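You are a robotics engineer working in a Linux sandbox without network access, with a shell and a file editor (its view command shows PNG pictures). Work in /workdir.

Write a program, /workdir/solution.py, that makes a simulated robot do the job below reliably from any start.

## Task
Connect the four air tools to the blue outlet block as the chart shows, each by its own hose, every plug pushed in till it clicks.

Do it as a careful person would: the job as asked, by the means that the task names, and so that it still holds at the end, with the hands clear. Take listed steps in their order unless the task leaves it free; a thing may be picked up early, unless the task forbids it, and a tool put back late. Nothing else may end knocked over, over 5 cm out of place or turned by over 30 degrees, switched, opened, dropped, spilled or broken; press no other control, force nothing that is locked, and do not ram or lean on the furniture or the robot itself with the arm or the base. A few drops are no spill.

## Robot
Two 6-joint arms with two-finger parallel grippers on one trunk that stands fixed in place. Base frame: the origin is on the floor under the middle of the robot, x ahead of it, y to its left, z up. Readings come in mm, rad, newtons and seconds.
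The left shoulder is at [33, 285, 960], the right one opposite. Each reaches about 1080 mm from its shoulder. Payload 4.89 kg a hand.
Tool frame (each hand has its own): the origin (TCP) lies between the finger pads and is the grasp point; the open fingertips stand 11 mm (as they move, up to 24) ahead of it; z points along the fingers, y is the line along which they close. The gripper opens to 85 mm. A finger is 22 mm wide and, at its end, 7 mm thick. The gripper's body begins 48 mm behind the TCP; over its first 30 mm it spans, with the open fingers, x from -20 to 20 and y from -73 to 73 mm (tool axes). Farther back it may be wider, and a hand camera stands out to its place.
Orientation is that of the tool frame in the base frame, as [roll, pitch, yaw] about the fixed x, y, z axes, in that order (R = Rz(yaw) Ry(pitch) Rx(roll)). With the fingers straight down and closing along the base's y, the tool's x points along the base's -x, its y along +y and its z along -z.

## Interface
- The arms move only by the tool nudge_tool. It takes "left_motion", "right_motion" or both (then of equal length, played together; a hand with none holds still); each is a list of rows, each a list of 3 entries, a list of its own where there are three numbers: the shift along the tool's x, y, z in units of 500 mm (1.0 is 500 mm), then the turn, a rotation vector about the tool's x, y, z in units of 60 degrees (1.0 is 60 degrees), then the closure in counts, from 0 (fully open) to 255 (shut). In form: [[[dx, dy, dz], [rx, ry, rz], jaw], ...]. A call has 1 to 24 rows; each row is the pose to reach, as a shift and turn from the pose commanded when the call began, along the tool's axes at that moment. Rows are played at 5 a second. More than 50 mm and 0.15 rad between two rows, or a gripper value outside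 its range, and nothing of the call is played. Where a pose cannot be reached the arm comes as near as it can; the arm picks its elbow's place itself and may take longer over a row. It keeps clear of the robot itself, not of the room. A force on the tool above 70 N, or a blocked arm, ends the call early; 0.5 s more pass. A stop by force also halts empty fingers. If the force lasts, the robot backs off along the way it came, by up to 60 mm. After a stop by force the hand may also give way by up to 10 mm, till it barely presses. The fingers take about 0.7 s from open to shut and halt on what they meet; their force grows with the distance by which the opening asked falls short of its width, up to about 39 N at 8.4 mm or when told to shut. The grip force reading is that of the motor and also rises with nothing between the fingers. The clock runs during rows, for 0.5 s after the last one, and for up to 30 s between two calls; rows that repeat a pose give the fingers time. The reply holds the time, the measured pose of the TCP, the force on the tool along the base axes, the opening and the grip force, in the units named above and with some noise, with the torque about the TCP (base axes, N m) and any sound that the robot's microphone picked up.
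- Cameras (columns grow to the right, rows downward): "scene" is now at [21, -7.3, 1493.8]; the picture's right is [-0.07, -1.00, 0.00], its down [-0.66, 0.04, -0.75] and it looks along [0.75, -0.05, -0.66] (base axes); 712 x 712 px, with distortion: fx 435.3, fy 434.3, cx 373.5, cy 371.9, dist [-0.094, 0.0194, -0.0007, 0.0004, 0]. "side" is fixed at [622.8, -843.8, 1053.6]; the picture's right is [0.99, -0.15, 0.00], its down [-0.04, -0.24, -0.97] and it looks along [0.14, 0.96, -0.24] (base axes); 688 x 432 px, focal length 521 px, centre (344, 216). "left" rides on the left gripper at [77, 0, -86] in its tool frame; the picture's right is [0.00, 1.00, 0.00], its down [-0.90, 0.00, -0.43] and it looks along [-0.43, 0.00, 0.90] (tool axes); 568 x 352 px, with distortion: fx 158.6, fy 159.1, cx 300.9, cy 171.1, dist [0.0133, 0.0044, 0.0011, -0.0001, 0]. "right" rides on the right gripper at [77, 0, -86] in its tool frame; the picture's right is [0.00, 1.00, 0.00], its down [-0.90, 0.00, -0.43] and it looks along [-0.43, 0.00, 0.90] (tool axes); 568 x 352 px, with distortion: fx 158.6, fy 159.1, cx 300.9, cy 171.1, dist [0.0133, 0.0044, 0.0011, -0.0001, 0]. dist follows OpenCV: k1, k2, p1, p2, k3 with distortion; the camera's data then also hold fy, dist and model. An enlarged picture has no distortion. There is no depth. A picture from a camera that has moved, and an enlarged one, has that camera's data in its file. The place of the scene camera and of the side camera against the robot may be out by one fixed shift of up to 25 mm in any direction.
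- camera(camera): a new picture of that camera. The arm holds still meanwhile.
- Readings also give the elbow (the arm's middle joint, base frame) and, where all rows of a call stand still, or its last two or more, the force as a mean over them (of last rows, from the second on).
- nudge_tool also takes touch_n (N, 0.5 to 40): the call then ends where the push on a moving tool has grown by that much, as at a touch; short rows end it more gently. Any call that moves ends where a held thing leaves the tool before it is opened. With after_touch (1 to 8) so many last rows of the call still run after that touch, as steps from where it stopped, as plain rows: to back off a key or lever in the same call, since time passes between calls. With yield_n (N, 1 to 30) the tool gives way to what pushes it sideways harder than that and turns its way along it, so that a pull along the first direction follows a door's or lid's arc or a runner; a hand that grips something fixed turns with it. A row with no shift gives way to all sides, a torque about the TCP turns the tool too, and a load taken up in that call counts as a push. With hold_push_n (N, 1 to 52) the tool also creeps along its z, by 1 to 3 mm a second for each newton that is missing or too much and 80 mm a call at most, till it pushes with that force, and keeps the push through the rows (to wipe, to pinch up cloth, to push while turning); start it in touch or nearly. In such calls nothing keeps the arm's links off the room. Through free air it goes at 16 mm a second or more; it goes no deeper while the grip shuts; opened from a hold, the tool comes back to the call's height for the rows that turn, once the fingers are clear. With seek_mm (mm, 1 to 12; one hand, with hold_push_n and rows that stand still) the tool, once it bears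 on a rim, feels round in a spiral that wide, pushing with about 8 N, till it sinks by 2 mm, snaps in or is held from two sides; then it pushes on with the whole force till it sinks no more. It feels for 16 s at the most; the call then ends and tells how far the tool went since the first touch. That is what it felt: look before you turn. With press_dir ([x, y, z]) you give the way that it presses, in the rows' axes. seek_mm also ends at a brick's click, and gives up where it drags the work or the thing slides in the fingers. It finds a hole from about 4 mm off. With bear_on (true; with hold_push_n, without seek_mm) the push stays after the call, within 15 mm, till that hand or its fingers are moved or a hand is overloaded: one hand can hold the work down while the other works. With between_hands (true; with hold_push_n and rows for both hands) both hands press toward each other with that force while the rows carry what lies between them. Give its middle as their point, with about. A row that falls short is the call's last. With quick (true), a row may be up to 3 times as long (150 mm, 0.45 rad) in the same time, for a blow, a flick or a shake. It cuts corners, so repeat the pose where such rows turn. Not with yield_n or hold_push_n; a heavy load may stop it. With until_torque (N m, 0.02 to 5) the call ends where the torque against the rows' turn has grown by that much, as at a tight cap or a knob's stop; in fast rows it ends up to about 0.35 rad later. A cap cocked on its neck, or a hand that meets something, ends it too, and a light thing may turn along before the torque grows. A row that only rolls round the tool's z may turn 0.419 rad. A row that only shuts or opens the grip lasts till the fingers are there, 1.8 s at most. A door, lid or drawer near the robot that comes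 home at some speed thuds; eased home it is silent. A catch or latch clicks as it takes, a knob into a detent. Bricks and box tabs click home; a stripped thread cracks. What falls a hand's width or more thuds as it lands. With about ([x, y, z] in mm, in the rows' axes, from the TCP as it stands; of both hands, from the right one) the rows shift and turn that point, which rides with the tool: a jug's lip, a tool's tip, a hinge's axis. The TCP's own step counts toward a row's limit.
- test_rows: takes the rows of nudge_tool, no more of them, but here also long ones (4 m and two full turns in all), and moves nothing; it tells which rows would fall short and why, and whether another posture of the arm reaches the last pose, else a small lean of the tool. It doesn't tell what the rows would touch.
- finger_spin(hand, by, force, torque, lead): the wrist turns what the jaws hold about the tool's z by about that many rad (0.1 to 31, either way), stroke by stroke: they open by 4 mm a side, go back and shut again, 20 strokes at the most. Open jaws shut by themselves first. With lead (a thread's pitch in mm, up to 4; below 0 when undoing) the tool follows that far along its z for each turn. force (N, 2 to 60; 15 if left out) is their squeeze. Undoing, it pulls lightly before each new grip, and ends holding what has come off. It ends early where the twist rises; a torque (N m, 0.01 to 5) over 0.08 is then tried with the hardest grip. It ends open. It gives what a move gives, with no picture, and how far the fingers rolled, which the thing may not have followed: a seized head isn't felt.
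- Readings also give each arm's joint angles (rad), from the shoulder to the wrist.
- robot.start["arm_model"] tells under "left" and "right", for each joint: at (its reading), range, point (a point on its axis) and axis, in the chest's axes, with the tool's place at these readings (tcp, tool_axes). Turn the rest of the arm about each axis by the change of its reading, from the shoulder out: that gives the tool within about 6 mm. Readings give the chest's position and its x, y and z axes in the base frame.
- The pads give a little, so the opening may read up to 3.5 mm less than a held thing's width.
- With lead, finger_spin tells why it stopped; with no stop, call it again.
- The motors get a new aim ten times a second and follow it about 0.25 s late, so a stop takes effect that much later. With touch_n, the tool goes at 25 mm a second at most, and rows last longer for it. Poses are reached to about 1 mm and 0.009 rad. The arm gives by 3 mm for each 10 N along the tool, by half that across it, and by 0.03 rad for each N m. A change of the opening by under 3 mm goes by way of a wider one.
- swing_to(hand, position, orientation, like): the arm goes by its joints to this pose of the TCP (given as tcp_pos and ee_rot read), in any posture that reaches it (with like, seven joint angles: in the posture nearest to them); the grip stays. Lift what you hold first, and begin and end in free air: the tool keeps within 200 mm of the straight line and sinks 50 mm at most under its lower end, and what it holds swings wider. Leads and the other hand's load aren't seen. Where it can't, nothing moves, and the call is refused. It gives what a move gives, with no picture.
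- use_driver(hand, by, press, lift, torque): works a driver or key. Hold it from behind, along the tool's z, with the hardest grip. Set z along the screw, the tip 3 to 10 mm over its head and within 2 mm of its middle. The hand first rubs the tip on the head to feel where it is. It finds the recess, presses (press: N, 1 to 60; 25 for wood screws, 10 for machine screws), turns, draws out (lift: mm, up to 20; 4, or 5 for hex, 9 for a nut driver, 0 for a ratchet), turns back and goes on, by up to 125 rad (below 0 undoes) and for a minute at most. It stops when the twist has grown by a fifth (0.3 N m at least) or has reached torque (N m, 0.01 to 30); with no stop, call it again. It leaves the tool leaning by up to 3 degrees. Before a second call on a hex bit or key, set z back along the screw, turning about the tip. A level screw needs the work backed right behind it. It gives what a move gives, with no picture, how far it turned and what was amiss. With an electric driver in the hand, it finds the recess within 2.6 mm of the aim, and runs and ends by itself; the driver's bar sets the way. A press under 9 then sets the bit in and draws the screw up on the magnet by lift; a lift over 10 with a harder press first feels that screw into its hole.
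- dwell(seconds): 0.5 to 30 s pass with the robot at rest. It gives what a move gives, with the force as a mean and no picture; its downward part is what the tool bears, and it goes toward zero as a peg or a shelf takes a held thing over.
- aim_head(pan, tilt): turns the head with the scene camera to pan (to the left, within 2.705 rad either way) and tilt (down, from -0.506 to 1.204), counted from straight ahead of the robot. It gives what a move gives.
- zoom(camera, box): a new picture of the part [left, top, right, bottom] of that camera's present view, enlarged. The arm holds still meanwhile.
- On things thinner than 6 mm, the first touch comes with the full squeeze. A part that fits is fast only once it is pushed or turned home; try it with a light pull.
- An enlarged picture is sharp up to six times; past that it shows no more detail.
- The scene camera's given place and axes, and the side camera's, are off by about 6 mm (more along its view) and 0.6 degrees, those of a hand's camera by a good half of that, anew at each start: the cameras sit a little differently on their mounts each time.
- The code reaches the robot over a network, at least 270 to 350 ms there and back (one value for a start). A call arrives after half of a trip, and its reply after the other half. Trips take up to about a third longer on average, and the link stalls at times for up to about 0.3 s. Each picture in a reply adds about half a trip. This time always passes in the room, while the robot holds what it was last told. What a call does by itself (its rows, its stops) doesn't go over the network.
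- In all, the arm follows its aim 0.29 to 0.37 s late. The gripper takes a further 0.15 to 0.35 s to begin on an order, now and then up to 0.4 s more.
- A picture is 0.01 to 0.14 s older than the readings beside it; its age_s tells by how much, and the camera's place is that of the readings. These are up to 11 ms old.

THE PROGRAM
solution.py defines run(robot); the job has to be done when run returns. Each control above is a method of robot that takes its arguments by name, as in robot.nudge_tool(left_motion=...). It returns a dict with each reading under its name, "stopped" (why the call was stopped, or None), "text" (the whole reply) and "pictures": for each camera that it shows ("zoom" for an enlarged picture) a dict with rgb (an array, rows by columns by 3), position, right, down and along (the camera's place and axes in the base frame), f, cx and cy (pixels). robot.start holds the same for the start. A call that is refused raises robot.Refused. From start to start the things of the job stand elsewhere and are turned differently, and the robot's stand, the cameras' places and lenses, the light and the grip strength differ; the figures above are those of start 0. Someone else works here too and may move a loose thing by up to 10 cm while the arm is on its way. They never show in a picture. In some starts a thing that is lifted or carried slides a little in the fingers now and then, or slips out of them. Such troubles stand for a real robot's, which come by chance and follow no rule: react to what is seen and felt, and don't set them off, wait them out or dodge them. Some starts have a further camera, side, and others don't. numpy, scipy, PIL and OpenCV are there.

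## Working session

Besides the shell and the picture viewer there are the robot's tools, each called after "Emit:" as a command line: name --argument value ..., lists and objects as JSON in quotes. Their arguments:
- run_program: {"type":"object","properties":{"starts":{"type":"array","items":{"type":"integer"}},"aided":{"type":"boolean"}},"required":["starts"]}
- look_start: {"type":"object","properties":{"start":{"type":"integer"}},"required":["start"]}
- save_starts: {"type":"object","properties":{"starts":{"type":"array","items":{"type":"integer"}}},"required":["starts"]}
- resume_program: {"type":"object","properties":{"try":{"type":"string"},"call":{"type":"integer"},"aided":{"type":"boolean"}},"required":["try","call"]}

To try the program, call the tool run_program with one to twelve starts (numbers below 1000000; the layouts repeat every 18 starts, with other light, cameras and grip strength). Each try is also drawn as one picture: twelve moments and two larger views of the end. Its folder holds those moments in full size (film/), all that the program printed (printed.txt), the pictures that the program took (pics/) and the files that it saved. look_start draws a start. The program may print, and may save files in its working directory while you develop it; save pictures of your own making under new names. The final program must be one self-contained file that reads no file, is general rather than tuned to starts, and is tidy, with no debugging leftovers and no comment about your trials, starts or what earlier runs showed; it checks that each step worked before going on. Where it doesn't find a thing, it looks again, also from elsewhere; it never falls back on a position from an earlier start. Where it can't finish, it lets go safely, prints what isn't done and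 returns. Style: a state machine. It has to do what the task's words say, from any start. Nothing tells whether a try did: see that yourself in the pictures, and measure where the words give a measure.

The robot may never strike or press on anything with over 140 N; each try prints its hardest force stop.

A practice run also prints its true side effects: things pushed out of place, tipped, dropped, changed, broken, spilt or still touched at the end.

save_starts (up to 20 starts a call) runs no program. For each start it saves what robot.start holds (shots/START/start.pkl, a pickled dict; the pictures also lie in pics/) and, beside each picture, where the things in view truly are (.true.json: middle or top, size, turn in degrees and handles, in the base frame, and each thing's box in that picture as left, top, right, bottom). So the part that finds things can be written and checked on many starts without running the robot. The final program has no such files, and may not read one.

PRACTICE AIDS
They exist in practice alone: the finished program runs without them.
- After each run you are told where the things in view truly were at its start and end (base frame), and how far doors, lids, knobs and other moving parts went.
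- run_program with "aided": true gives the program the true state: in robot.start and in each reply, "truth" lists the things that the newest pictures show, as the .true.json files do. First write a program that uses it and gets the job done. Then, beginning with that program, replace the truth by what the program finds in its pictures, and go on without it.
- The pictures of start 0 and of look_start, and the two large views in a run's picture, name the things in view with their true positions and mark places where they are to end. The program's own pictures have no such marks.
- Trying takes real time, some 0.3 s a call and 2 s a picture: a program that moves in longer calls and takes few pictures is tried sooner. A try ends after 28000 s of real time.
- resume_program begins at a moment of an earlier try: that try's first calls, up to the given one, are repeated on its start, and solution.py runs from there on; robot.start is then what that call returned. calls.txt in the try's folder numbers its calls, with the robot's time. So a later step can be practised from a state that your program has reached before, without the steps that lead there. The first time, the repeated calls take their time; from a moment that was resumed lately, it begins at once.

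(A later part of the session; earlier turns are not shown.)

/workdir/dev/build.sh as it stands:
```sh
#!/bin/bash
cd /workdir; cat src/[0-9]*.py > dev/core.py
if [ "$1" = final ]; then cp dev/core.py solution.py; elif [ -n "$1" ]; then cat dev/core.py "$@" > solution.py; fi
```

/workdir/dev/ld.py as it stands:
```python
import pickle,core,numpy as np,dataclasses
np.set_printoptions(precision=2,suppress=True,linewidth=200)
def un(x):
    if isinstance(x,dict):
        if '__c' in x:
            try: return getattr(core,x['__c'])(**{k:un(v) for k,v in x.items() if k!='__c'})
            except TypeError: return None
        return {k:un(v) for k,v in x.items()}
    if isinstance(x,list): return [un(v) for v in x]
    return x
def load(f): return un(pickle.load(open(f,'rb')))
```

```bash
cd /workdir/dev && sed -i '/^Job.MOST_TASKS=34/d' log.py && ./build.sh dev/log.py && tail -3 ../solution.py && cat ev2.py t12.py; nproc
```

```text
    finally:
        pickle.dump(DUMP,open('d.pkl','wb'))
        builtins.print('clicked',len(job.clicked),'tasks',sum(job.efforts.values()),'extra',{k:v-1 for k,v in job.efforts.items() if v>1},'real %.0f'%(_time.time()-t0))
"""builds states2.pkl: all surveys of runs 012+ with their task, and the force at the end of the carry"""
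from ld import *
from core import *
import glob,pickle,re,sys,os
def raw(f): return pickle.load(open(f,'rb'))
ST=pickle.load(open('states2.pkl','rb')) if os.path.exists('states2.pkl') else []
have={s['name'].split(':')[0] for s in ST}
for f in sorted(glob.glob('../runs/0*_start*/d.pkl')):
    name=f.split('/')[2]; n=f'{int(name[:3])}.{name[9:]}'
    if int(name[:3])<12 or n in have: continue
    D=raw(f); S=[]
    for d in D:
        if d['kind']=='survey': d.pop('views'); S.append([un(d),None])
        if d['kind']=='task': S[-1][1]=d['task']
    parts=open(f.replace('d.pkl','log.txt')).read().split('-- survey')[1:]
    for i,((d,t),txt) in enumerate(zip(S,parts)):
        m=re.search(r'-- carry.*?\n((?:   c.*\n)+)',txt); F=None
        if m: F=np.array(re.findall(r'F \[(.*?)\]',m.group(1))[-1].split(),float)
        ST.append(dict(name=f'{n}:{i}',row=(d['row'].middle,d['row'].yaw,d['row'].offsets),hoses=[(h.colour,h.line,[(p.centre,p.yaw,p.pitch,p.quality) for p in h.plugs],h.seats) for h in d['hoses']],
           task=t and dict(colour=t['hose']['colour'],coupler=t['coupler'],line=t['hose']['line'],seats=t['hose']['seats'],grip=t.get('grip',{}).get('tcp'),end=t.get('path') and t['path'][-1]['tcp'],F=F,says=re.findall(r'>> (.*)',txt),txt=txt)))
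pickle.dump(ST,open('states2.pkl','wb')); print(len(ST))
from st import *
import sys,time,glob
S=states(sys.argv[1] if sys.argv[1].endswith('pkl') else 'states.pkl')
import re
for s in S:
    if not any(re.fullmatch(a,s['name']) for a in sys.argv[1:]): continue
    row=s['row']; P=Planner(row,SH,CON,s['hoses']); t0=time.time()
    cl={k for h in s['hoses'] for k in h.seats if k is not None}
    t=P.next_task(cl,Counter(),Counter()); dt=time.time()-t0
    ends={P.coupler_for(h):h for w in P.hoses for h in (w,w.from_end(1))}
    o=P.outlook(ends); cs=[]
    for k in sorted(o):
        q=P.taking_task(ends[k]); cs.append('%s%d:%.1f%s'%(ends[k].colour[0],k,o[k],'X' if q is None else ('' if q.firm else 'L')+('/%.0f'%math.degrees(q.grip.lean) if q.grip.lean else '')))
    print(s['name'],' '.join(cs),'=>',t and (t.hose.colour[0],t.coupler,t.hold.hand[0],round(math.degrees(t.hold.tilt)),'plug' if t.on_plug else 'hose',row.local(t.grip.tcp).round().tolist()[:2],t.path and row.local(t.path[-1].tcp).round().tolist()[:2]),'%.1fs'%dt)
2
```

Emit:
run_program --starts '[138,139,140,141,142,143,144,145,146,147,148,149]'

```text
start 138: the program ran to its end; ended at 599 s after 285 calls; force stops 0; side effects: none; picture: runs/024_start138/film.png
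truly, at the start (base frame, mm): yellow air hose middle [773.0, -7.0, 746.0]; yellow plug middle [743.0, 231.0, 747.0], turned 2.0 degrees; yellow plug middle [804.0, -244.0, 747.0], turned -174.0 degrees; blue air hose middle [661.0, 7.0, 747.0]; blue plug middle [636.0, 245.0, 747.0], turned 4.0 degrees; blue plug middle [696.0, -230.0, 747.0], turned -166.0 degrees; red air hose middle [791.0, 75.0, 743.0]; red plug middle [834.0, 310.0, 747.0], turned -59.0 degrees; red plug middle [744.0, -159.0, 747.0], turned -167.0 degrees; green air hose middle [676.0, -13.0, 743.0]; green plug middle [691.0, 225.0, 747.0], turned -176.0 degrees; green plug middle [653.0, -251.0, 747.0], turned 165.0 degrees
truly, at the end (base frame, mm): yellow air hose middle [718.0, 79.0, 765.0]; yellow plug middle [821.0, 220.0, 785.0], turned -89.0 degrees; yellow plug middle [821.0, -15.0, 785.0], turned -89.0 degrees; blue air hose middle [737.0, -15.0, 767.0]; blue plug middle [821.0, 35.0, 785.0], turned -91.0 degrees; blue plug middle [820.0, -164.0, 785.0], turned -78.0 degrees; red air hose middle [723.0, 216.0, 758.0]; red plug middle [820.0, 286.0, 785.0], turned 84.0 degrees; red plug middle [821.0, 85.0, 784.0], turned 95.0 degrees; green air hose middle [709.0, 19.0, 762.0]; green plug middle [820.0, 136.0, 785.0], turned 129.0 degrees; green plug middle [821.0, -100.0, 785.0], turned 165.0 degrees; clamp flange middle [798.0, -650.0, 861.0], turned -90.0 degrees; clogged brush middle [798.0, -650.0, 844.0], turned -90.0 degrees; scrap tray middle [838.0, -450.0, 755.0], turned -90.0 degrees
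clicked 8 tasks 11 extra {3: 3} real 627

start 139: the program ran to its end; ended at 610 s after 293 calls; force stops 0; side effects: none; picture: runs/024_start139/film.png
truly, at the start (base frame, mm): yellow air hose middle [810.0, -67.0, 743.0]; yellow plug middle [809.0, 173.0, 747.0], turned 28.0 degrees; yellow plug middle [810.0, -307.0, 747.0], turned 57.0 degrees; blue air hose middle [652.0, -56.0, 743.0]; blue plug middle [643.0, 183.0, 747.0], turned 32.0 degrees; blue plug middle [661.0, -296.0, 747.0], turned 106.0 degrees; red air hose middle [778.0, 88.0, 743.0]; red plug middle [764.0, 327.0, 747.0], turned 122.0 degrees; red plug middle [793.0, -151.0, 747.0], turned 128.0 degrees; green air hose middle [697.0, -63.0, 743.0]; green plug middle [690.0, 177.0, 747.0], turned 147.0 degrees; green plug middle [703.0, -302.0, 747.0], turned 137.0 degrees
truly, at the end (base frame, mm): yellow air hose middle [709.0, 62.0, 760.0]; yellow plug middle [821.0, 170.0, 784.0], turned 2.0 degrees; yellow plug middle [820.0, -65.0, 785.0], turned -161.0 degrees; blue air hose middle [712.0, -99.0, 762.0]; blue plug middle [821.0, -15.0, 785.0], turned -8.0 degrees; blue plug middle [820.0, -215.0, 784.0], turned 166.0 degrees; red air hose middle [712.0, 110.0, 762.0]; red plug middle [821.0, 235.0, 784.0], turned -84.0 degrees; red plug middle [821.0, 34.0, 785.0], turned 93.0 degrees; green air hose middle [707.0, -33.0, 765.0]; green plug middle [821.0, 84.0, 785.0], turned -66.0 degrees; green plug middle [820.0, -150.0, 784.0], turned 154.0 degrees; clamp flange middle [798.0, -700.0, 861.0], turned -90.0 degrees; clogged brush middle [798.0, -700.0, 844.0], turned -90.0 degrees; scrap tray middle [838.0, -500.0, 755.0], turned -90.0 degrees
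clicked 8 tasks 10 extra {6: 1, 1: 1} real 594

start 140: the program ran to its end; ended at 528 s after 262 calls; force stops 0; side effects: none; picture: runs/024_start140/film.png
truly, at the start (base frame, mm): yellow air hose middle [808.0, -35.0, 743.0]; yellow plug middle [775.0, 202.0, 747.0], turned 36.0 degrees; yellow plug middle [842.0, -273.0, 747.0], turned 65.0 degrees; blue air hose middle [747.0, 39.0, 743.0]; blue plug middle [755.0, 279.0, 747.0], turned 28.0 degrees; blue plug middle [740.0, -201.0, 747.0], turned 102.0 degrees; red air hose middle [854.0, 56.0, 743.0]; red plug middle [869.0, 295.0, 747.0], turned 115.0 degrees; red plug middle [839.0, -184.0, 747.0], turned 121.0 degrees; green air hose middle [709.0, 40.0, 743.0]; green plug middle [722.0, 280.0, 747.0], turned 143.0 degrees; green plug middle [697.0, -199.0, 747.0], turned 133.0 degrees
truly, at the end (base frame, mm): yellow air hose middle [758.0, 153.0, 760.0]; yellow plug middle [871.0, 270.0, 784.0], turned -21.0 degrees; yellow plug middle [870.0, 35.0, 784.0], turned -136.0 degrees; blue air hose middle [764.0, 14.0, 763.0]; blue plug middle [871.0, 85.0, 785.0], turned -69.0 degrees; blue plug middle [871.0, -115.0, 785.0], turned -165.0 degrees; red air hose middle [761.0, 217.0, 760.0]; red plug middle [871.0, 335.0, 784.0], turned -85.0 degrees; red plug middle [871.0, 135.0, 785.0], turned 94.0 degrees; green air hose middle [758.0, 66.0, 762.0]; green plug middle [871.0, 185.0, 785.0], turned 56.0 degrees; green plug middle [871.0, -50.0, 784.0], turned -144.0 degrees; clamp flange middle [848.0, -600.0, 861.0], turned -90.0 degrees; clogged brush middle [848.0, -600.0, 844.0], turned -90.0 degrees
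clicked 8 tasks 10 extra {3: 1, 5: 1} real 506

start 141: the program ran to its end; ended at 623 s after 304 calls; force stops 0; side effects: none; picture: runs/024_start141/film.png
truly, at the start (base frame, mm): yellow air hose middle [750.0, -26.0, 744.0]; yellow plug middle [771.0, 213.0, 748.0], turned -98.0 degrees; yellow plug middle [735.0, -265.0, 747.0], turned 73.0 degrees; blue air hose middle [639.0, -76.0, 743.0]; blue plug middle [585.0, 156.0, 747.0], turned 11.0 degrees; blue plug middle [698.0, -308.0, 747.0], turned 15.0 degrees; red air hose middle [762.0, 107.0, 743.0]; red plug middle [762.0, 346.0, 747.0], turned -113.0 degrees; red plug middle [762.0, -133.0, 747.0], turned -127.0 degrees; green air hose middle [644.0, 59.0, 748.0]; green plug middle [624.0, 298.0, 747.0], turned -173.0 degrees; green plug middle [655.0, -181.0, 747.0], turned -1.0 degrees
truly, at the end (base frame, mm): yellow air hose middle [669.0, 132.0, 762.0]; yellow plug middle [771.0, 220.0, 784.0], turned -41.0 degrees; yellow plug middle [771.0, -15.0, 785.0], turned -111.0 degrees; blue air hose middle [660.0, -42.0, 764.0]; blue plug middle [771.0, 35.0, 785.0], turned 61.0 degrees; blue plug middle [771.0, -165.0, 784.0], turned -137.0 degrees; red air hose middle [736.0, 159.0, 758.0]; red plug middle [770.0, 285.0, 784.0], turned -93.0 degrees; red plug middle [771.0, 84.0, 785.0], turned -59.0 degrees; green air hose middle [659.0, 22.0, 765.0]; green plug middle [771.0, 135.0, 785.0], turned 90.0 degrees; green plug middle [771.0, -100.0, 784.0], turned 89.0 degrees; clamp flange middle [748.0, -650.0, 861.0], turned -90.0 degrees; clogged brush middle [748.0, -650.0, 844.0], turned -90.0 degrees; scrap tray middle [788.0, -450.0, 755.0], turned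 -90.0 degrees
clicked 8 tasks 13 extra {3: 1, 1: 4} real 609

start 142: the program ran to its end; ended at 775 s after 365 calls; force stops 0; side effects: none; picture: runs/024_start142/film.png
truly, at the start (base frame, mm): yellow air hose middle [766.0, 139.0, 743.0]; yellow plug middle [766.0, 378.0, 747.0], turned 91.0 degrees; yellow plug middle [770.0, -101.0, 747.0], turned 4.0 degrees; blue air hose middle [695.0, 106.0, 746.0]; blue plug middle [697.0, 344.0, 747.0], turned 177.0 degrees; blue plug middle [757.0, -120.0, 747.0], turned 27.0 degrees; red air hose middle [866.0, 121.0, 743.0]; red plug middle [865.0, 361.0, 747.0], turned 118.0 degrees; red plug middle [867.0, -119.0, 747.0], turned 125.0 degrees; green air hose middle [711.0, 16.0, 746.0]; green plug middle [743.0, 254.0, 747.0], turned 173.0 degrees; green plug middle [692.0, -222.0, 747.0], turned -3.0 degrees
truly, at the end (base frame, mm): yellow air hose middle [763.0, 121.0, 768.0]; yellow plug middle [871.0, 220.0, 785.0], turned 65.0 degrees; yellow plug middle [870.0, -15.0, 786.0], turned -43.0 degrees; blue air hose middle [769.0, -31.0, 765.0]; blue plug middle [870.0, 36.0, 785.0], turned 86.0 degrees; blue plug middle [870.0, -165.0, 785.0], turned 133.0 degrees; red air hose middle [757.0, 176.0, 759.0]; red plug middle [871.0, 285.0, 784.0], turned 19.0 degrees; red plug middle [870.0, 84.0, 784.0], turned 95.0 degrees; green air hose middle [759.0, 17.0, 761.0]; green plug middle [871.0, 135.0, 784.0], turned 89.0 degrees; green plug middle [871.0, -100.0, 784.0], turned 93.0 degrees; clamp flange middle [848.0, -650.0, 861.0], turned -90.0 degrees; clogged brush middle [848.0, -650.0, 844.0], turned -90.0 degrees
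clicked 8 tasks 16 extra {3: 1, 6: 1, 1: 1, 5: 5} real 731

start 143: the program ran to its end; ended at 565 s after 282 calls; force stops 0; side effects: none; picture: runs/024_start143/film.png
truly, at the start (base frame, mm): yellow air hose middle [840.0, -103.0, 746.0]; yellow plug middle [842.0, 137.0, 747.0], turned -1.0 degrees; yellow plug middle [833.0, -343.0, 747.0], turned 179.0 degrees; blue air hose middle [692.0, -94.0, 743.0]; blue plug middle [685.0, 146.0, 747.0], turned 31.0 degrees; blue plug middle [700.0, -333.0, 747.0], turned 105.0 degrees; red air hose middle [816.0, 54.0, 746.0]; red plug middle [774.0, 290.0, 747.0], turned -160.0 degrees; red plug middle [865.0, -180.0, 747.0], turned -73.0 degrees; green air hose middle [778.0, 39.0, 743.0]; green plug middle [837.0, 271.0, 747.0], turned 159.0 degrees; green plug middle [727.0, -195.0, 747.0], turned 177.0 degrees; scrap tray middle [888.0, -550.0, 755.0], turned -90.0 degrees; clamp flange middle [848.0, -750.0, 861.0], turned -90.0 degrees
truly, at the end (base frame, mm): yellow air hose middle [792.0, -6.0, 771.0]; yellow plug middle [870.0, 119.0, 784.0], turned -88.0 degrees; yellow plug middle [870.0, -114.0, 785.0], turned -94.0 degrees; blue air hose middle [785.0, -108.0, 772.0]; blue plug middle [871.0, -65.0, 785.0], turned -85.0 degrees; blue plug middle [870.0, -264.0, 785.0], turned 169.0 degrees; red air hose middle [758.0, 72.0, 761.0]; red plug middle [871.0, 185.0, 784.0], turned -24.0 degrees; red plug middle [871.0, -16.0, 785.0], turned -105.0 degrees; green air hose middle [759.0, -82.0, 761.0]; green plug middle [871.0, 35.0, 785.0], turned 1.0 degrees; green plug middle [870.0, -200.0, 784.0], turned -157.0 degrees
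clicked 8 tasks 11 extra {3: 2, 2: 1} real 600

start 144: the program ran to its end; ended at 1316 s after 581 calls; force stops 1, the hardest at 70 N; side effects: none; picture: runs/024_start144/film.png
truly, at the start (base frame, mm): yellow air hose middle [849.0, -77.0, 743.0]; yellow plug middle [812.0, 159.0, 747.0], turned 72.0 degrees; yellow plug middle [865.0, -316.0, 747.0], turned 56.0 degrees; blue air hose middle [711.0, -135.0, 743.0]; blue plug middle [696.0, 105.0, 747.0], turned 33.0 degrees; blue plug middle [727.0, -374.0, 747.0], turned 107.0 degrees; red air hose middle [861.0, 81.0, 743.0]; red plug middle [834.0, 320.0, 747.0], turned 107.0 degrees; red plug middle [889.0, -157.0, 747.0], turned 114.0 degrees; green air hose middle [788.0, -8.0, 743.0]; green plug middle [729.0, 224.0, 747.0], turned 159.0 degrees; green plug middle [848.0, -241.0, 747.0], turned 143.0 degrees
truly, at the end (base frame, mm): yellow air hose middle [776.0, -31.0, 761.0]; yellow plug middle [870.0, 118.0, 784.0], turned -3.0 degrees; yellow plug middle [871.0, -115.0, 785.0], turned 93.0 degrees; blue air hose middle [755.0, -162.0, 761.0]; blue plug middle [871.0, -65.0, 785.0], turned 89.0 degrees; blue plug middle [870.0, -265.0, 784.0], turned -152.0 degrees; red air hose middle [764.0, 113.0, 768.0]; red plug middle [871.0, 185.0, 785.0], turned -62.0 degrees; red plug middle [870.0, -15.0, 786.0], turned -84.0 degrees; green air hose middle [762.0, -64.0, 762.0]; green plug middle [871.0, 35.0, 785.0], turned -39.0 degrees; green plug middle [870.0, -200.0, 784.0], turned 93.0 degrees
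clicked 8 tasks 31 extra {5: 1, 2: 1, 3: 20, 0: 1} real 1175

start 145: the program ran to its end; ended at 490 s after 249 calls; force stops 0; side effects: none; picture: runs/024_start145/film.png
truly, at the start (base frame, mm): yellow air hose middle [685.0, 102.0, 743.0]; yellow plug middle [680.0, 342.0, 747.0], turned 29.0 degrees; yellow plug middle [690.0, -137.0, 747.0], turned 58.0 degrees; blue air hose middle [608.0, -71.0, 743.0]; blue plug middle [595.0, 168.0, 747.0], turned 53.0 degrees; blue plug middle [622.0, -311.0, 747.0], turned 86.0 degrees; red air hose middle [779.0, 134.0, 743.0]; red plug middle [803.0, 372.0, 747.0], turned 112.0 degrees; red plug middle [755.0, -105.0, 747.0], turned 119.0 degrees; green air hose middle [635.0, 149.0, 743.0]; green plug middle [642.0, 389.0, 747.0], turned 129.0 degrees; green plug middle [628.0, -90.0, 747.0], turned 126.0 degrees
truly, at the end (base frame, mm): yellow air hose middle [660.0, 61.0, 759.0]; yellow plug middle [771.0, 170.0, 784.0], turned 10.0 degrees; yellow plug middle [770.0, -65.0, 784.0], turned 157.0 degrees; blue air hose middle [668.0, -84.0, 762.0]; blue plug middle [770.0, -14.0, 785.0], turned 61.0 degrees; blue plug middle [770.0, -215.0, 784.0], turned 168.0 degrees; red air hose middle [702.0, 128.0, 758.0]; red plug middle [771.0, 235.0, 784.0], turned -91.0 degrees; red plug middle [770.0, 34.0, 785.0], turned 92.0 degrees; green air hose middle [658.0, -32.0, 761.0]; green plug middle [771.0, 85.0, 784.0], turned 12.0 degrees; green plug middle [770.0, -150.0, 784.0], turned -97.0 degrees; clamp flange middle [748.0, -700.0, 861.0], turned -90.0 degrees; clogged brush middle [748.0, -700.0, 844.0], turned -90.0 degrees; scrap tray middle [788.0, -500.0, 755.0],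 turned -90.0 degrees
clicked 8 tasks 8 extra {} real 487

start 146: the program ran to its end; ended at 549 s after 263 calls; force stops 0; side effects: none; picture: runs/024_start146/film.png
truly, at the start (base frame, mm): yellow air hose middle [806.0, 91.0, 748.0]; yellow plug middle [786.0, 330.0, 747.0], turned -175.0 degrees; yellow plug middle [856.0, -142.0, 747.0], turned 16.0 degrees; blue air hose middle [764.0, 129.0, 743.0]; blue plug middle [842.0, 354.0, 747.0], turned -61.0 degrees; blue plug middle [711.0, -104.0, 747.0], turned -45.0 degrees; red air hose middle [845.0, 67.0, 747.0]; red plug middle [888.0, 303.0, 747.0], turned 169.0 degrees; red plug middle [810.0, -171.0, 747.0], turned -11.0 degrees; green air hose middle [708.0, -50.0, 743.0]; green plug middle [733.0, 188.0, 747.0], turned 139.0 degrees; green plug middle [683.0, -289.0, 747.0], turned 129.0 degrees
truly, at the end (base frame, mm): yellow air hose middle [758.0, 49.0, 763.0]; yellow plug middle [871.0, 170.0, 785.0], turned -87.0 degrees; yellow plug middle [871.0, -65.0, 785.0], turned 94.0 degrees; blue air hose middle [762.0, -128.0, 759.0]; blue plug middle [871.0, -15.0, 785.0], turned -49.0 degrees; blue plug middle [871.0, -215.0, 785.0], turned 92.0 degrees; red air hose middle [757.0, 143.0, 762.0]; red plug middle [871.0, 235.0, 784.0], turned 85.0 degrees; red plug middle [871.0, 35.0, 784.0], turned 91.0 degrees; green air hose middle [757.0, -37.0, 763.0]; green plug middle [871.0, 85.0, 785.0], turned -89.0 degrees; green plug middle [871.0, -150.0, 785.0], turned -179.0 degrees; clamp flange middle [848.0, -700.0, 861.0], turned -90.0 degrees; clogged brush middle [848.0, -700.0, 844.0], turned -90.0 degrees
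clicked 8 tasks 9 extra {7: 1} real 550

start 147: the program ran to its end; ended at 668 s after 329 calls; force stops 0; side effects: none; picture: runs/024_start147/film.png
truly, at the start (base frame, mm): yellow air hose middle [748.0, -201.0, 744.0]; yellow plug middle [687.0, 30.0, 747.0], turned -164.0 degrees; yellow plug middle [801.0, -435.0, 747.0], turned 16.0 degrees; blue air hose middle [601.0, -171.0, 743.0]; blue plug middle [596.0, 68.0, 747.0], turned 31.0 degrees; blue plug middle [607.0, -411.0, 747.0], turned 105.0 degrees; red air hose middle [781.0, 72.0, 748.0]; red plug middle [846.0, 302.0, 747.0], turned 160.0 degrees; red plug middle [718.0, -159.0, 748.0], turned -26.0 degrees; green air hose middle [735.0, -133.0, 743.0]; green plug middle [745.0, 104.0, 747.0], turned 171.0 degrees; green plug middle [697.0, -369.0, 747.0], turned -176.0 degrees; scrap tray middle [788.0, -600.0, 755.0], turned -90.0 degrees
truly, at the end (base frame, mm): yellow air hose middle [677.0, -79.0, 766.0]; yellow plug middle [770.0, 69.0, 785.0], turned 93.0 degrees; yellow plug middle [771.0, -166.0, 785.0], turned -4.0 degrees; blue air hose middle [669.0, -178.0, 763.0]; blue plug middle [771.0, -115.0, 785.0], turned -18.0 degrees; blue plug middle [771.0, -315.0, 785.0], turned -130.0 degrees; red air hose middle [676.0, 71.0, 766.0]; red plug middle [770.0, 136.0, 785.0], turned 87.0 degrees; red plug middle [770.0, -65.0, 786.0], turned 85.0 degrees; green air hose middle [664.0, -130.0, 760.0]; green plug middle [771.0, -15.0, 784.0], turned 86.0 degrees; green plug middle [771.0, -250.0, 785.0], turned -92.0 degrees; scrap tray middle [788.0, -600.0, 755.0], turned -90.0 degrees
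clicked 8 tasks 14 extra {5: 1, 3: 5} real 678

start 148: the program ran to its end; ended at 476 s after 246 calls; force stops 0; side effects: none; picture: runs/024_start148/film.png
truly, at the start (base frame, mm): yellow air hose middle [667.0, -78.0, 745.0]; yellow plug middle [643.0, 159.0, 748.0], turned -75.0 degrees; yellow plug middle [653.0, -316.0, 747.0], turned 169.0 degrees; blue air hose middle [636.0, 5.0, 743.0]; blue plug middle [682.0, 241.0, 747.0], turned 69.0 degrees; blue plug middle [599.0, -232.0, 747.0], turned 89.0 degrees; red air hose middle [752.0, 25.0, 743.0]; red plug middle [784.0, 263.0, 747.0], turned 77.0 degrees; red plug middle [735.0, -214.0, 747.0], turned 115.0 degrees; green air hose middle [689.0, -49.0, 744.0]; green plug middle [604.0, 172.0, 747.0], turned -68.0 degrees; green plug middle [722.0, -283.0, 747.0], turned -8.0 degrees
truly, at the end (base frame, mm): yellow air hose middle [668.0, -4.0, 769.0]; yellow plug middle [771.0, 120.0, 784.0], turned -53.0 degrees; yellow plug middle [771.0, -115.0, 785.0], turned -147.0 degrees; blue air hose middle [675.0, -115.0, 770.0]; blue plug middle [770.0, -64.0, 785.0], turned -24.0 degrees; blue plug middle [770.0, -265.0, 784.0], turned 130.0 degrees; red air hose middle [658.0, 68.0, 759.0]; red plug middle [771.0, 185.0, 784.0], turned -58.0 degrees; red plug middle [770.0, -15.0, 784.0], turned 96.0 degrees; green air hose middle [660.0, -99.0, 761.0]; green plug middle [771.0, 35.0, 785.0], turned -55.0 degrees; green plug middle [770.0, -200.0, 784.0], turned -160.0 degrees; clamp flange middle [748.0, -750.0, 861.0], turned -90.0 degrees; scrap tray middle [788.0, -550.0, 755.0], turned -90.0 degrees; clogged brush middle [748.0, -750.0, 844.0], turned -90.0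 degrees
clicked 8 tasks 8 extra {} real 503

start 149: the program ran to its end; ended at 734 s after 349 calls; force stops 0; side effects: none; picture: runs/024_start149/film.png
truly, at the start (base frame, mm): yellow air hose middle [788.0, 164.0, 744.0]; yellow plug middle [726.0, 395.0, 747.0], turned 170.0 degrees; yellow plug middle [877.0, -57.0, 748.0], turned -56.0 degrees; blue air hose middle [701.0, 54.0, 743.0]; blue plug middle [705.0, 294.0, 747.0], turned 30.0 degrees; blue plug middle [697.0, -186.0, 747.0], turned 101.0 degrees; red air hose middle [839.0, 11.0, 743.0]; red plug middle [840.0, 250.0, 747.0], turned -154.0 degrees; red plug middle [845.0, -228.0, 747.0], turned -154.0 degrees; green air hose middle [733.0, -13.0, 743.0]; green plug middle [753.0, 226.0, 747.0], turned 121.0 degrees; green plug middle [712.0, -252.0, 747.0], turned 120.0 degrees; scrap tray middle [888.0, -450.0, 755.0], turned -90.0 degrees
truly, at the end (base frame, mm): yellow air hose middle [765.0, 78.0, 763.0]; yellow plug middle [870.0, 220.0, 784.0], turned 51.0 degrees; yellow plug middle [871.0, -15.0, 784.0], turned 151.0 degrees; blue air hose middle [752.0, -74.0, 763.0]; blue plug middle [870.0, 34.0, 785.0], turned 28.0 degrees; blue plug middle [870.0, -165.0, 785.0], turned -71.0 degrees; red air hose middle [757.0, 174.0, 759.0]; red plug middle [871.0, 285.0, 785.0], turned -87.0 degrees; red plug middle [870.0, 85.0, 784.0], turned -103.0 degrees; green air hose middle [760.0, 27.0, 761.0]; green plug middle [870.0, 135.0, 786.0], turned -95.0 degrees; green plug middle [871.0, -100.0, 784.0], turned 160.0 degrees; clamp flange middle [848.0, -650.0, 861.0], turned -90.0 degrees; clogged brush middle [848.0, -650.0, 844.0], turned -90.0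 degrees
clicked 8 tasks 15 extra {5: 1, 3: 2, 0: 1, 2: 3} real 713
```

```bash
cd /workdir/dev && export OMP_NUM_THREADS=1; python tl.py 24.144; grep -n -i "force\|stopped" ../runs/024_start144/log.txt | grep -v "touch" | head
```

```text
24.144:0 - yellow 5 right firm [-19 -268 24]   | clicked  
24.144:1 - blue 4 right firm [-186 138 24]   | clicked  
24.144:2 T blue 7 right firm [-152 -363 24]   | clicked  
24.144:3 - green 6 right lean 15 firm [-43 -195 26]   | clicked  
24.144:4 T green 2 left tilt 6 firm [-146 242 25]   | clicked  
24.144:5 - red 3 left hose [-40 256 24] DRAW to [-130 256 24] plug -48 359 7/6 -116 7 | 
24.144:6 - red 0 left firm [-128 355 24]   | clicked  
24.144:7 T yellow 1 left firm [-78 291 24]   | clicked  
24.144:8 T red 3 right hose [-115 -3 24] DRAW to [-175 131 24] plug -3 -110 7 |  w:F16
24.144:9 T green 2 left firm [-22 75 62] INMOUTH   | clicked  
24.144:10 T red 3 right lean 15 light [-67 -65 26] SHOVE   | the fingers didn't close on it alone. 
24.144:11 T red 3 left hose [-175 152 24] DRAW to [-85 362 24] plug -51 -73 7 | the fingers landed on something. 
24.144:12 T red 3 right lean 15 light [-65 -67 26] SHOVE   | 
24.144:13 T yellow 5 right firm [-21 -76 62] INMOUTH   | clicked  
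24.144:14 T red 3 left hose [-159 153 25] DRAW to [-129 318 24] plug -86 -124 7 |  l:F5
24.144:15 T red 3 left light [-161 55 27] SHOVE   | the fingers landed on something. 
24.144:16 T red 3 left hose [-177 125 24] DRAW to [-42 335 24] plug -161 55 9 | the fingers landed on something. 
24.144:17 T red 3 left light [-161 55 26] SHOVE   | the fingers landed on something. 
24.144:18 T red 3 left hose [-170 82 24] DRAW to [-125 67 24] plug -159 41 7 | the fingers landed on something. 
24.144:19 T red 3 left light [-159 41 24] SHOVE   | the fingers didn't close on it alone. 
24.144:20 T red 3 left hose [-174 112 24] DRAW to [-128 322 24] plug -153 38 7 | 
24.144:22 T red 3 right light [-280 318 -192] HANG   | 
24.144:23 T red 3 right lean 30 light [-158 -114 30]   |  l:F6stopped
24.144:24 T red 3 right lean 30 light [-151 -123 28]   | 
24.144:25 T red 3 right lean 30 light [-153 -124 28]   | 
24.144:26 T red 3 right lean 30 light [-144 -129 30]   | 
24.144:27 T red 3 right lean 30 light [-146 -131 28]   | 
24.144:28 T red 3 right lean 30 light [-151 -127 28]   | the fingers didn't close on it alone. 
24.144:29 T red 3 right hose [-145 -15 41] DRAW to [-100 104 24] plug -137 -112 9 | 
24.144:30 - red 0 left firm [-21 225 61] INMOUTH   | clicked  
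24.144:31 T red 3 left tilt 6 lean -15 firm [-81 5 33]   | clicked  
295:   ASTRAY time_s: 485.5 left_tcp_pos: [558.5, 461.5, 1089.7] left_ee_rot: [-3.142, 0.005, 3.138] left_force: [-0.1, 0.2, 1.2] left_wrist_torque: [-0.02, -0.02, -0.02] left_finger_gap: 85.2 left_gripper_force: 0
380:   ASTRAY time_s: 617.4 left_tcp_pos: [561.1, 461.6, 1087.4] left_ee_rot: [3.142, -0.005, 3.142] left_force: [0.0, 0.3, -0.2] left_wrist_torque: [-0.01, 0.01, 0.01] left_finger_gap: 85.3 left_gripper_force: 0.2
754:   c566 t1289 l 3 {'hold_push_n': 10.0, 'seek_mm': 6.0, 'press_dir': [-0.9945218953682734, 1.8722667431193453e-16, 0.10452846326765376]} [851.  -14.4 806. ] e [2.3 0.3 3.4] F [-8.  -0.6 -0.1] gap 13.8   time_s: 1288.6 left_tcp_pos: [851.0, -14.4, 806.0] left_ee_rot: [-3.088, 0.127, -3.129] left_force: [-6.9, 4.1, -0.3] left_mean force: [-8.04, -0.58, -0.08] left_wrist_torque: [0.08, 0.16, 0.17] left_finger_gap: 13.8 left_gripper_force: 39.9 left_joint angles: [0.351, 1.127, 0.0, 0.728, 1.995, 1.566
```

```bash
cd /workdir/dev && export OMP_NUM_THREADS=1; cat tx.py; for k in 8 11 20 21 22 23 24 25; do python tx.py 24.144:$k | cut -c1-260; done; python top.py 24.144:7:31 ; grep -n "70\b" ../runs/024_start144/calls.txt | head -3
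```

```text
import sys,re
from tl import parts
for a in sys.argv[1:]:
    run,i=a.split(':'); print('=====',a); print('\n'.join(re.sub(r' +',' ',l)[:175] for l in parts(run)[int(i)].split('\n') if l and not l.startswith('--')))
===== 24.144:8
 c219 t456
 yellow 62 [1, 5] [-13.6 160.4 44.6] y0 p0 q0.72 [-13.8 -75.3 45.2] y0 p-1 q0.75
 blue 61 [4, 7] [-13.7 -25.2 45. ] y-0 p-1 q0.61 [ -14.6 -225.5 44.8] y-0 p-0 q0.72
 red 62 [0, None] [-13.5 225.5 44.9] y1 p-1 q0.72 [ -3. -110.5 7.7] y-41 p1 q0.65
 green 62 [2, 6] [-13.4 75.3 45.1] y1 p-0 q0.76 [ -14.3 -160.4 44.8] y-0 p-0 q0.76
 TASK red 3 right tilt 0 lean 0 hose place [ 0. 0. 21.] [-115.9 -3.7 24. ] DRAW to [-175.8 131.4 24. ]
 c228 t474 r 13 {'touch_n': 8.0} [767. -44.8 764.2] e [ 0.9 -0.6 3.5] F [-1.9 -0.8 4.6] gap 14.0 
 c229 t475 r 2 [766.5 -44.8 764.2] e [ 0.4 -0.6 -1.3] F [ 0.7 -0.1 2.2] gap 14.0 
 c230 t478 r 3 [766. -44.5 764.1] e [-0.1 -0.3 -1.4] F [ 0.1 -0.3 2.9] gap 4.3 
 place [ 0.1 0. 21.2] grip 40.5
 c231 t479 r 1 [765.7 -44.7 766.3] e [-0.4 -0.5 -2.2] F [ 0.7 -0.4 -0.2] gap 4.3 
 ASTRAY time_s: 485.5 left_tcp_pos: [558.5, 461.5, 1089.7] left_ee_rot: [-3.142, 0.005, 3.138] left_force: [-0.1, 0.2, 1.2] left_wrist_torque: [-0.02, -0.02, -0.02] left_finge
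 c232 t486 r 12 {'touch_n': 6.0} [731.5 37.2 795.1] e [ 25.4 -53.6 -0.6] F [ 2.9 -0.8 -0.2] gap 4.3 stopped in row 8 (right hand): the force on the tool changed 
 c233 t488 r 9 {'touch_n': 6.0} [739.4 14.3 764.5] e [-3.2 3.3 1.3] F [ 0.5 -0.1 0.7] gap 4.3 stopped in row 9 (right hand): the force on the tool changed 
 c234 t494 r 15 [742.4 12.5 858.3] e [ 3.2 -1.9 -5.9] F [12.2 -3.8 -9.8] gap 84.0 
 c235 t496 r 4 [762.6 8.4 864. ] e [-0.5 1.3 -0.2] F [ 0.5 0.1 -0.4] gap 84.7 
===== 24.144:11
 c270 t565
 yellow 61 [1, 5] [-13.6 160.4 44.7] y0 p0 q0.72 [-14.4 -75.5 44.1] y0 p3 q0.75
 blue 62 [4, 7] [-13.5 -25. 45. ] y-0 p-1 q0.62 [ -14.5 -225.5 44.9] y-0 p-0 q0.72
 red 62 [0, None] [-13.5 225.7 44.8] y0 p-0 q0.73 [-51.8 -73.2 7.1] y-45 p-2 q0.57
 green 62 [2, 6] [-13.3 75.3 45.1] y0 p0 q0.78 [ -14.2 -159.4 45.5] y-2 p-2 q0.75
 TASK red 3 left tilt 0 lean 0 hose place [ 0. 0. 21.] [-175.8 152.2 24. ] DRAW to [-85.7 362.1 24. ]
 c279 t583 l 12 {'touch_n': 8.0} [706.1 111.6 764. ] e [0. 0. 3.3] F [-0.3 -0.1 8.2] gap 14.6 
>> The red hose: the fingers landed on something.
 place [ 0. 0. 21.] grip 0.0
 c280 t586 l 7 [707.6 111.5 860.4] e [ 1.5 -0.1 -3.8] F [-0.3 -0.1 0. ] gap 14.6 
===== 24.144:20
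 c381 t812
 yellow 61 [1, 5] [-14.6 159.3 44.9] y2 p-0 q0.71 [-13.7 -75.5 45. ] y0 p-0 q0.74
 blue 61 [4, 7] [-13.6 -25.2 45.1] y0 p-1 q0.62 [ -14.4 -225.5 44.8] y-0 p-0 q0.73
 red 62 [0, None] [-14.5 226.6 45.4] y-2 p-3 q0.71 [-153.9 38. 7.1] y-76 p-2 q0.56
 green 61 [2, 6] [-13.5 75.2 45. ] y1 p0 q0.77 [ -14.4 -159.9 44.8] y-1 p1 q0.76
 TASK red 3 left tilt 0 lean 0 hose place [ 0. 0. 21.] [-174. 112.7 24. ] DRAW to [-128.9 322.7 24. ]
 c390 t832 l 12 {'touch_n': 8.0} [707.1 71.2 764.4] e [-0.8 -0.9 3.7] F [-0.3 -0.5 0.8] gap 14.0 stopped in row 12 (left hand): the force on the tool changed 
 c391 t833 l 2 [708.1 73.2 764.2] e [ 0.2 1.1 -0.4] F [0.3 0.3 1. ] gap 14.0 
 c392 t836 l 3 [708.5 73.2 764.5] e [ 0.6 1.1 -0.1] F [0.1 0.1 0.3] gap 4.4 
 place [-0.9 -0. 21.6] grip 39.9
 c393 t837 l 1 [708.4 73. 767.2] e [ 0.5 0.9 -0.4] F [-0.1 0.7 -0.6] gap 4.4 
 c394 t847 l 14 {'touch_n': 6.0} [753.4 281.9 782.1] e [ 0.5 -0.2 0.9] F [ 0.3 -0. -0.2] gap 4.4 
 c395 t849 l 4 {'touch_n': 6.0} [753.3 282.3 764.2] e [0.4 0.2 1. ] F [0.2 0. 1.4] gap 4.4 
 c396 t854 l 15 [752.8 282. 864.5] e [-0.1 -0.1 0.3] F [-0.8 -0.5 -0.4] gap 85.1 
===== 24.144:21
 c396 t854
 yellow 61 [1, 5] [-14.3 159.3 44.7] y2 p-0 q0.72 [-13.7 -75.4 45. ] y0 p0 q0.75
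 blue 62 [4, 7] [-13.5 -25.1 45. ] y0 p-1 q0.61 [ -14.4 -225.4 44.8] y-1 p-1 q0.73
 red 60 NOTWHOLE [0, None] [-14.2 226.7 45.2] y-2 p-2 q0.72 [-430.1 374.5 3. ] y162 p0 q0.00
 green 62 [2, 6] [-13.2 75.2 44.9] y1 p-0 q0.76 [ -14.2 -159.7 44.6] y-1 p0 q0.75
===== 24.144:22
 c402 t861
 yellow 62 [1, 5] [-14.5 159.4 45. ] y2 p-1 q0.71 [-13.9 -75.4 45. ] y1 p0 q0.74
 blue 61 [4, 7] [-13.6 -25.1 45.2] y0 p-1 q0.61 [ -14.5 -225.6 44.9] y-0 p-0 q0.72
 red 60 [0, None] [-14.6 226.6 45.3] y-2 p-2 q0.72 [-276.3 318.5 -202.8] y59 p-84 q0.77
 green 61 [2, 6] [-13.4 75.2 45. ] y0 p-0 q0.76 [ -14.5 -159.9 44.7] y-1 p-0 q0.75
 TASK red 3 right tilt 0 lean 0 light place [ 4. 0. 10.] [-280.2 318.9 -192.8] HANG 
 fit approach [-3.1 4. 0. ] dyaw -0.04 dpitch -0.02 q 0.81
 c417 t890 r 14 {'touch_n': 8.0} [602.3 279.5 544.7] e [-1. 1.4 0.1] F [ 0.7 -0.2 -0.9] gap 45.3 
 c418 t892 r 2 [603.4 277.8 544.9] e [ 0.7 -0.3 -0.3] F [0.5 0.2 1.1] gap 45.3 
 c419 t894 r 3 [603.3 277.7 544.9] e [ 0.6 -0.4 -0.3] F [-0.1 0. -0.1] gap 14.5 
 place [3.7 0. 7.2] grip 39.4
 >> aside to [-140. -146.3 14.2]
 c420 t895 r 1 [600.9 278.2 546.8] e [ 0.2 -0.1 -0.6] F [-1. -1.5 -0.1] gap 14.5 
 c421 t916 r 24 {'touch_n': 6.0} [638.6 93.6 820.3] e [ 0.5 -0.5 1.6] F [-0.4 -0.2 -0.1] gap 14.5 
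 c422 t929 r 17 {'touch_n': 6.0} [ 742.7 -188.1 818.3] e [ 0.6 -1.3 -0.4] F [ 0.1 -0.1 -0.2] gap 14.5 
 c423 t933 r 14 {'touch_n': 6.0} [ 743.3 -187.1 765.4] e [ 1.2 -0.3 12. ] F [0.7 0.8 2.1] gap 14.5 stopped in row 14 (right hand): the force on the tool change 
 c424 t936 r 10 [ 742.4 -187.3 863.3] e [-1.1 -0.2 -0.9] F [ 0.7 0.1 -0.3] gap 44.6 
===== 24.144:23
 c424 t936
 yellow 61 [1, 5] [-14.5 159.5 45. ] y2 p-1 q0.71 [-13.5 -75.3 45. ] y0 p0 q0.75
 blue 62 [4, 7] [-13.4 -25.1 45.1] y-0 p-1 q0.61 [ -14.4 -225.4 44.8] y-0 p-1 q0.72
 red 61 [0, None] [-14.5 224.8 45.1] y2 p-1 q0.73 [-147.4 -107.7 10.1] y-87 p-9 q0.73
 green 62 [2, 6] [-13.2 75.4 45. ] y0 p-0 q0.76 [ -14.2 -159.8 44.8] y-1 p-0 q0.76
 TASK red 3 right tilt 0 lean 30 light place [ 0. 0. 24.] [-158.6 -114.8 30. ] 
 fit approach [-1.2 -0.1 0. ] dyaw 0.05 dpitch 0.00 q 0.81
 c433 t955 r 13 {'touch_n': 8.0} [ 722.1 -154.9 770.5] e [-2.7 -1. 3.3] F [0.8 1.3 1.3] gap 20.8 stopped in row 13 (right hand): the force on the tool change 
 c434 t957 r 2 [ 722.5 -155.1 770.5] e [-1.2 -0.4 1.4] F [-1.5 0.2 4.5] gap 21.2 
 c435 t959 r 3 [ 723.7 -154.9 769.8] e [-0. -0.2 0.7] F [-0.8 0.1 1.5] gap 13.9 
 place [ 0.2 0. 23.9] grip 39.9
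 >> aside to [-130. -160.2 30.9]
 c436 t960 r 1 [ 722.7 -156.1 771.1] e [ 0.3 -0.4 -0.5] F [ 1. 0.7 -0.3] gap 13.9 
 c437 t967 r 12 {'touch_n': 6.0} [ 751.8 -199.6 834.4] e [-0.3 1.2 -1. ] F [-0.1 0.1 -0.5] gap 13.9 
 c438 t971 r 14 {'touch_n': 6.0} [ 751.3 -200.8 777.4] e [-0.8 -0. 7.3] F [-0.2 1.4 5.5] gap 0.1 stopped in row 14 (right hand): the force on the tool change 
 c439 t975 r 10 [ 751.5 -200.4 863.6] e [ 0.2 0.4 -0.6] F [-0.3 -0.4 -0.4] gap 20.9 
===== 24.144:24
 c439 t975
 yellow 61 [1, 5] [-14.4 159.3 44.8] y2 p-0 q0.71 [-13.6 -75.5 45. ] y1 p-0 q0.74
 blue 62 [4, 7] [-13.5 -25.2 45. ] y-0 p-1 q0.61 [ -14.4 -225.5 44.8] y-1 p-0 q0.73
 red 61 [0, None] [-14.4 224.5 45. ] y2 p-1 q0.73 [-141.8 -109.9 10.2] y-87 p-10 q0.73
 green 61 [2, 6] [-13.4 75.2 45.1] y1 p0 q0.77 [ -14.1 -159.8 44.7] y-1 p0 q0.77
 TASK red 3 right tilt 0 lean 30 light place [ 7. 0. 24.] [-151.7 -123.8 28.4] 
 fit approach [-1.1 -0.2 0. ] dyaw 0.05 dpitch 0.00 q 0.81
 c448 t994 r 12 {'touch_n': 8.0} [ 729.7 -163.9 770.4] e [-2.2 -0.9 4.9] F [0.9 0.3 2.7] gap 20.3 stopped in row 12 (right hand): the force on the tool change 
 c449 t995 r 2 [ 729.1 -164.1 770.2] e [-1. 0.2 1.3] F [-1.7 1.3 3.6] gap 20.3 
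 c450 t998 r 3 [ 729. -164.3 769.2] e [-1.1 -0. 0.3] F [-0.6 0.1 3. ] gap 13.4 
 place [ 6.8 0. 25.7] grip 39.6
 >> aside to [-109.1 -176.7 32.7]
 c451 t999 r 1 [ 727.9 -165. 771.1] e [-0.9 0.3 -0.3] F [-0.3 -1.1 0.4] gap 13.4 
 c452 t1006 r 12 {'touch_n': 6.0} [ 773.1 -217.8 836.6] e [ 0.1 -0.6 -0.6] F [-0.1 0.3 -0.1] gap 13.4 
 c453 t1010 r 14 {'touch_n': 6.0} [ 774. -217.5 778.4] e [ 1. -0.3 6.5] F [-0.2 -0.5 -0.4] gap 0.0 stopped in row 14 (right hand): the force on the tool passed 
 c454 t1014 r 10 [ 772.9 -216.5 864.8] e [-0.9 1. 0.6] F [ 0.5 -0.3 0.6] gap 20.7 
===== 24.144:25
 c454 t1014
 yellow 62 [1, 5] [-14.5 159.4 44.8] y2 p-0 q0.71 [-13.7 -75.4 45.1] y0 p0 q0.75
 blue 62 [4, 7] [-13.6 -25.1 45. ] y-0 p-2 q0.61 [ -14.4 -225.4 44.8] y-1 p-0 q0.72
 red 61 [0, None] [-14.4 224.6 44.9] y2 p-1 q0.73 [-143. -111. 10.2] y-88 p-10 q0.73
 green 62 [2, 6] [-13.4 75.3 45.1] y0 p-0 q0.77 [ -14.1 -159.7 44.7] y-1 p0 q0.77
 TASK red 3 right tilt 0 lean 30 light place [ 7. 0. 24.] [-153. -124.8 28.4] 
 fit approach [-1.2 0.1 0. ] dyaw 0.05 dpitch 0.00 q 0.81
 c463 t1033 r 13 {'touch_n': 8.0} [ 728.6 -165.5 770.3] e [-2.4 -1.6 4.8] F [-0.4 1.7 1.5] gap 20.3 stopped in row 13 (right hand): the force on the tool change 
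 c464 t1035 r 2 [ 728.6 -166. 770.3] e [-0.6 -0.8 1.4] F [ 0.1 -0.4 2.5] gap 20.3 
 c465 t1037 r 3 [ 728.9 -165.9 769.1] e [-0.3 -0.7 0.2] F [-0.6 0.2 2. ] gap 13.7 
 place [ 7.7 0. 25.5] grip 39.7
 >> aside to [-119.2 -177.7 32.5]
 c466 t1038 r 1 [ 727.8 -166.6 771.1] e [-0. -0.5 -0.3] F [1.2 0.2 0. ] gap 13.7 
 c467 t1044 r 12 {'touch_n': 6.0} [ 746.1 -211.1 838.4] e [-16.9 7.1 1.4] F [0.3 0.7 0.7] gap 0.1 stopped in row 10 (right hand): the held thing left the tool 
 c468 t1048 r 14 {'touch_n': 6.0} [ 740.6 -195.2 771. ] e [ 0.5 -0.3 -0.7] F [-0.3 0.2 -0.3] gap 0.1 
 c469 t1052 r 10 [ 735.2 -197.8 864.3] e [-1. -0.2 0.1] F [ 0.9 -0.2 -0.6] gap 20.9 
42:42 70.2 s nudge_tool
70:70 127.3 s nudge_tool
86:86 170.4 s nudge_tool
```

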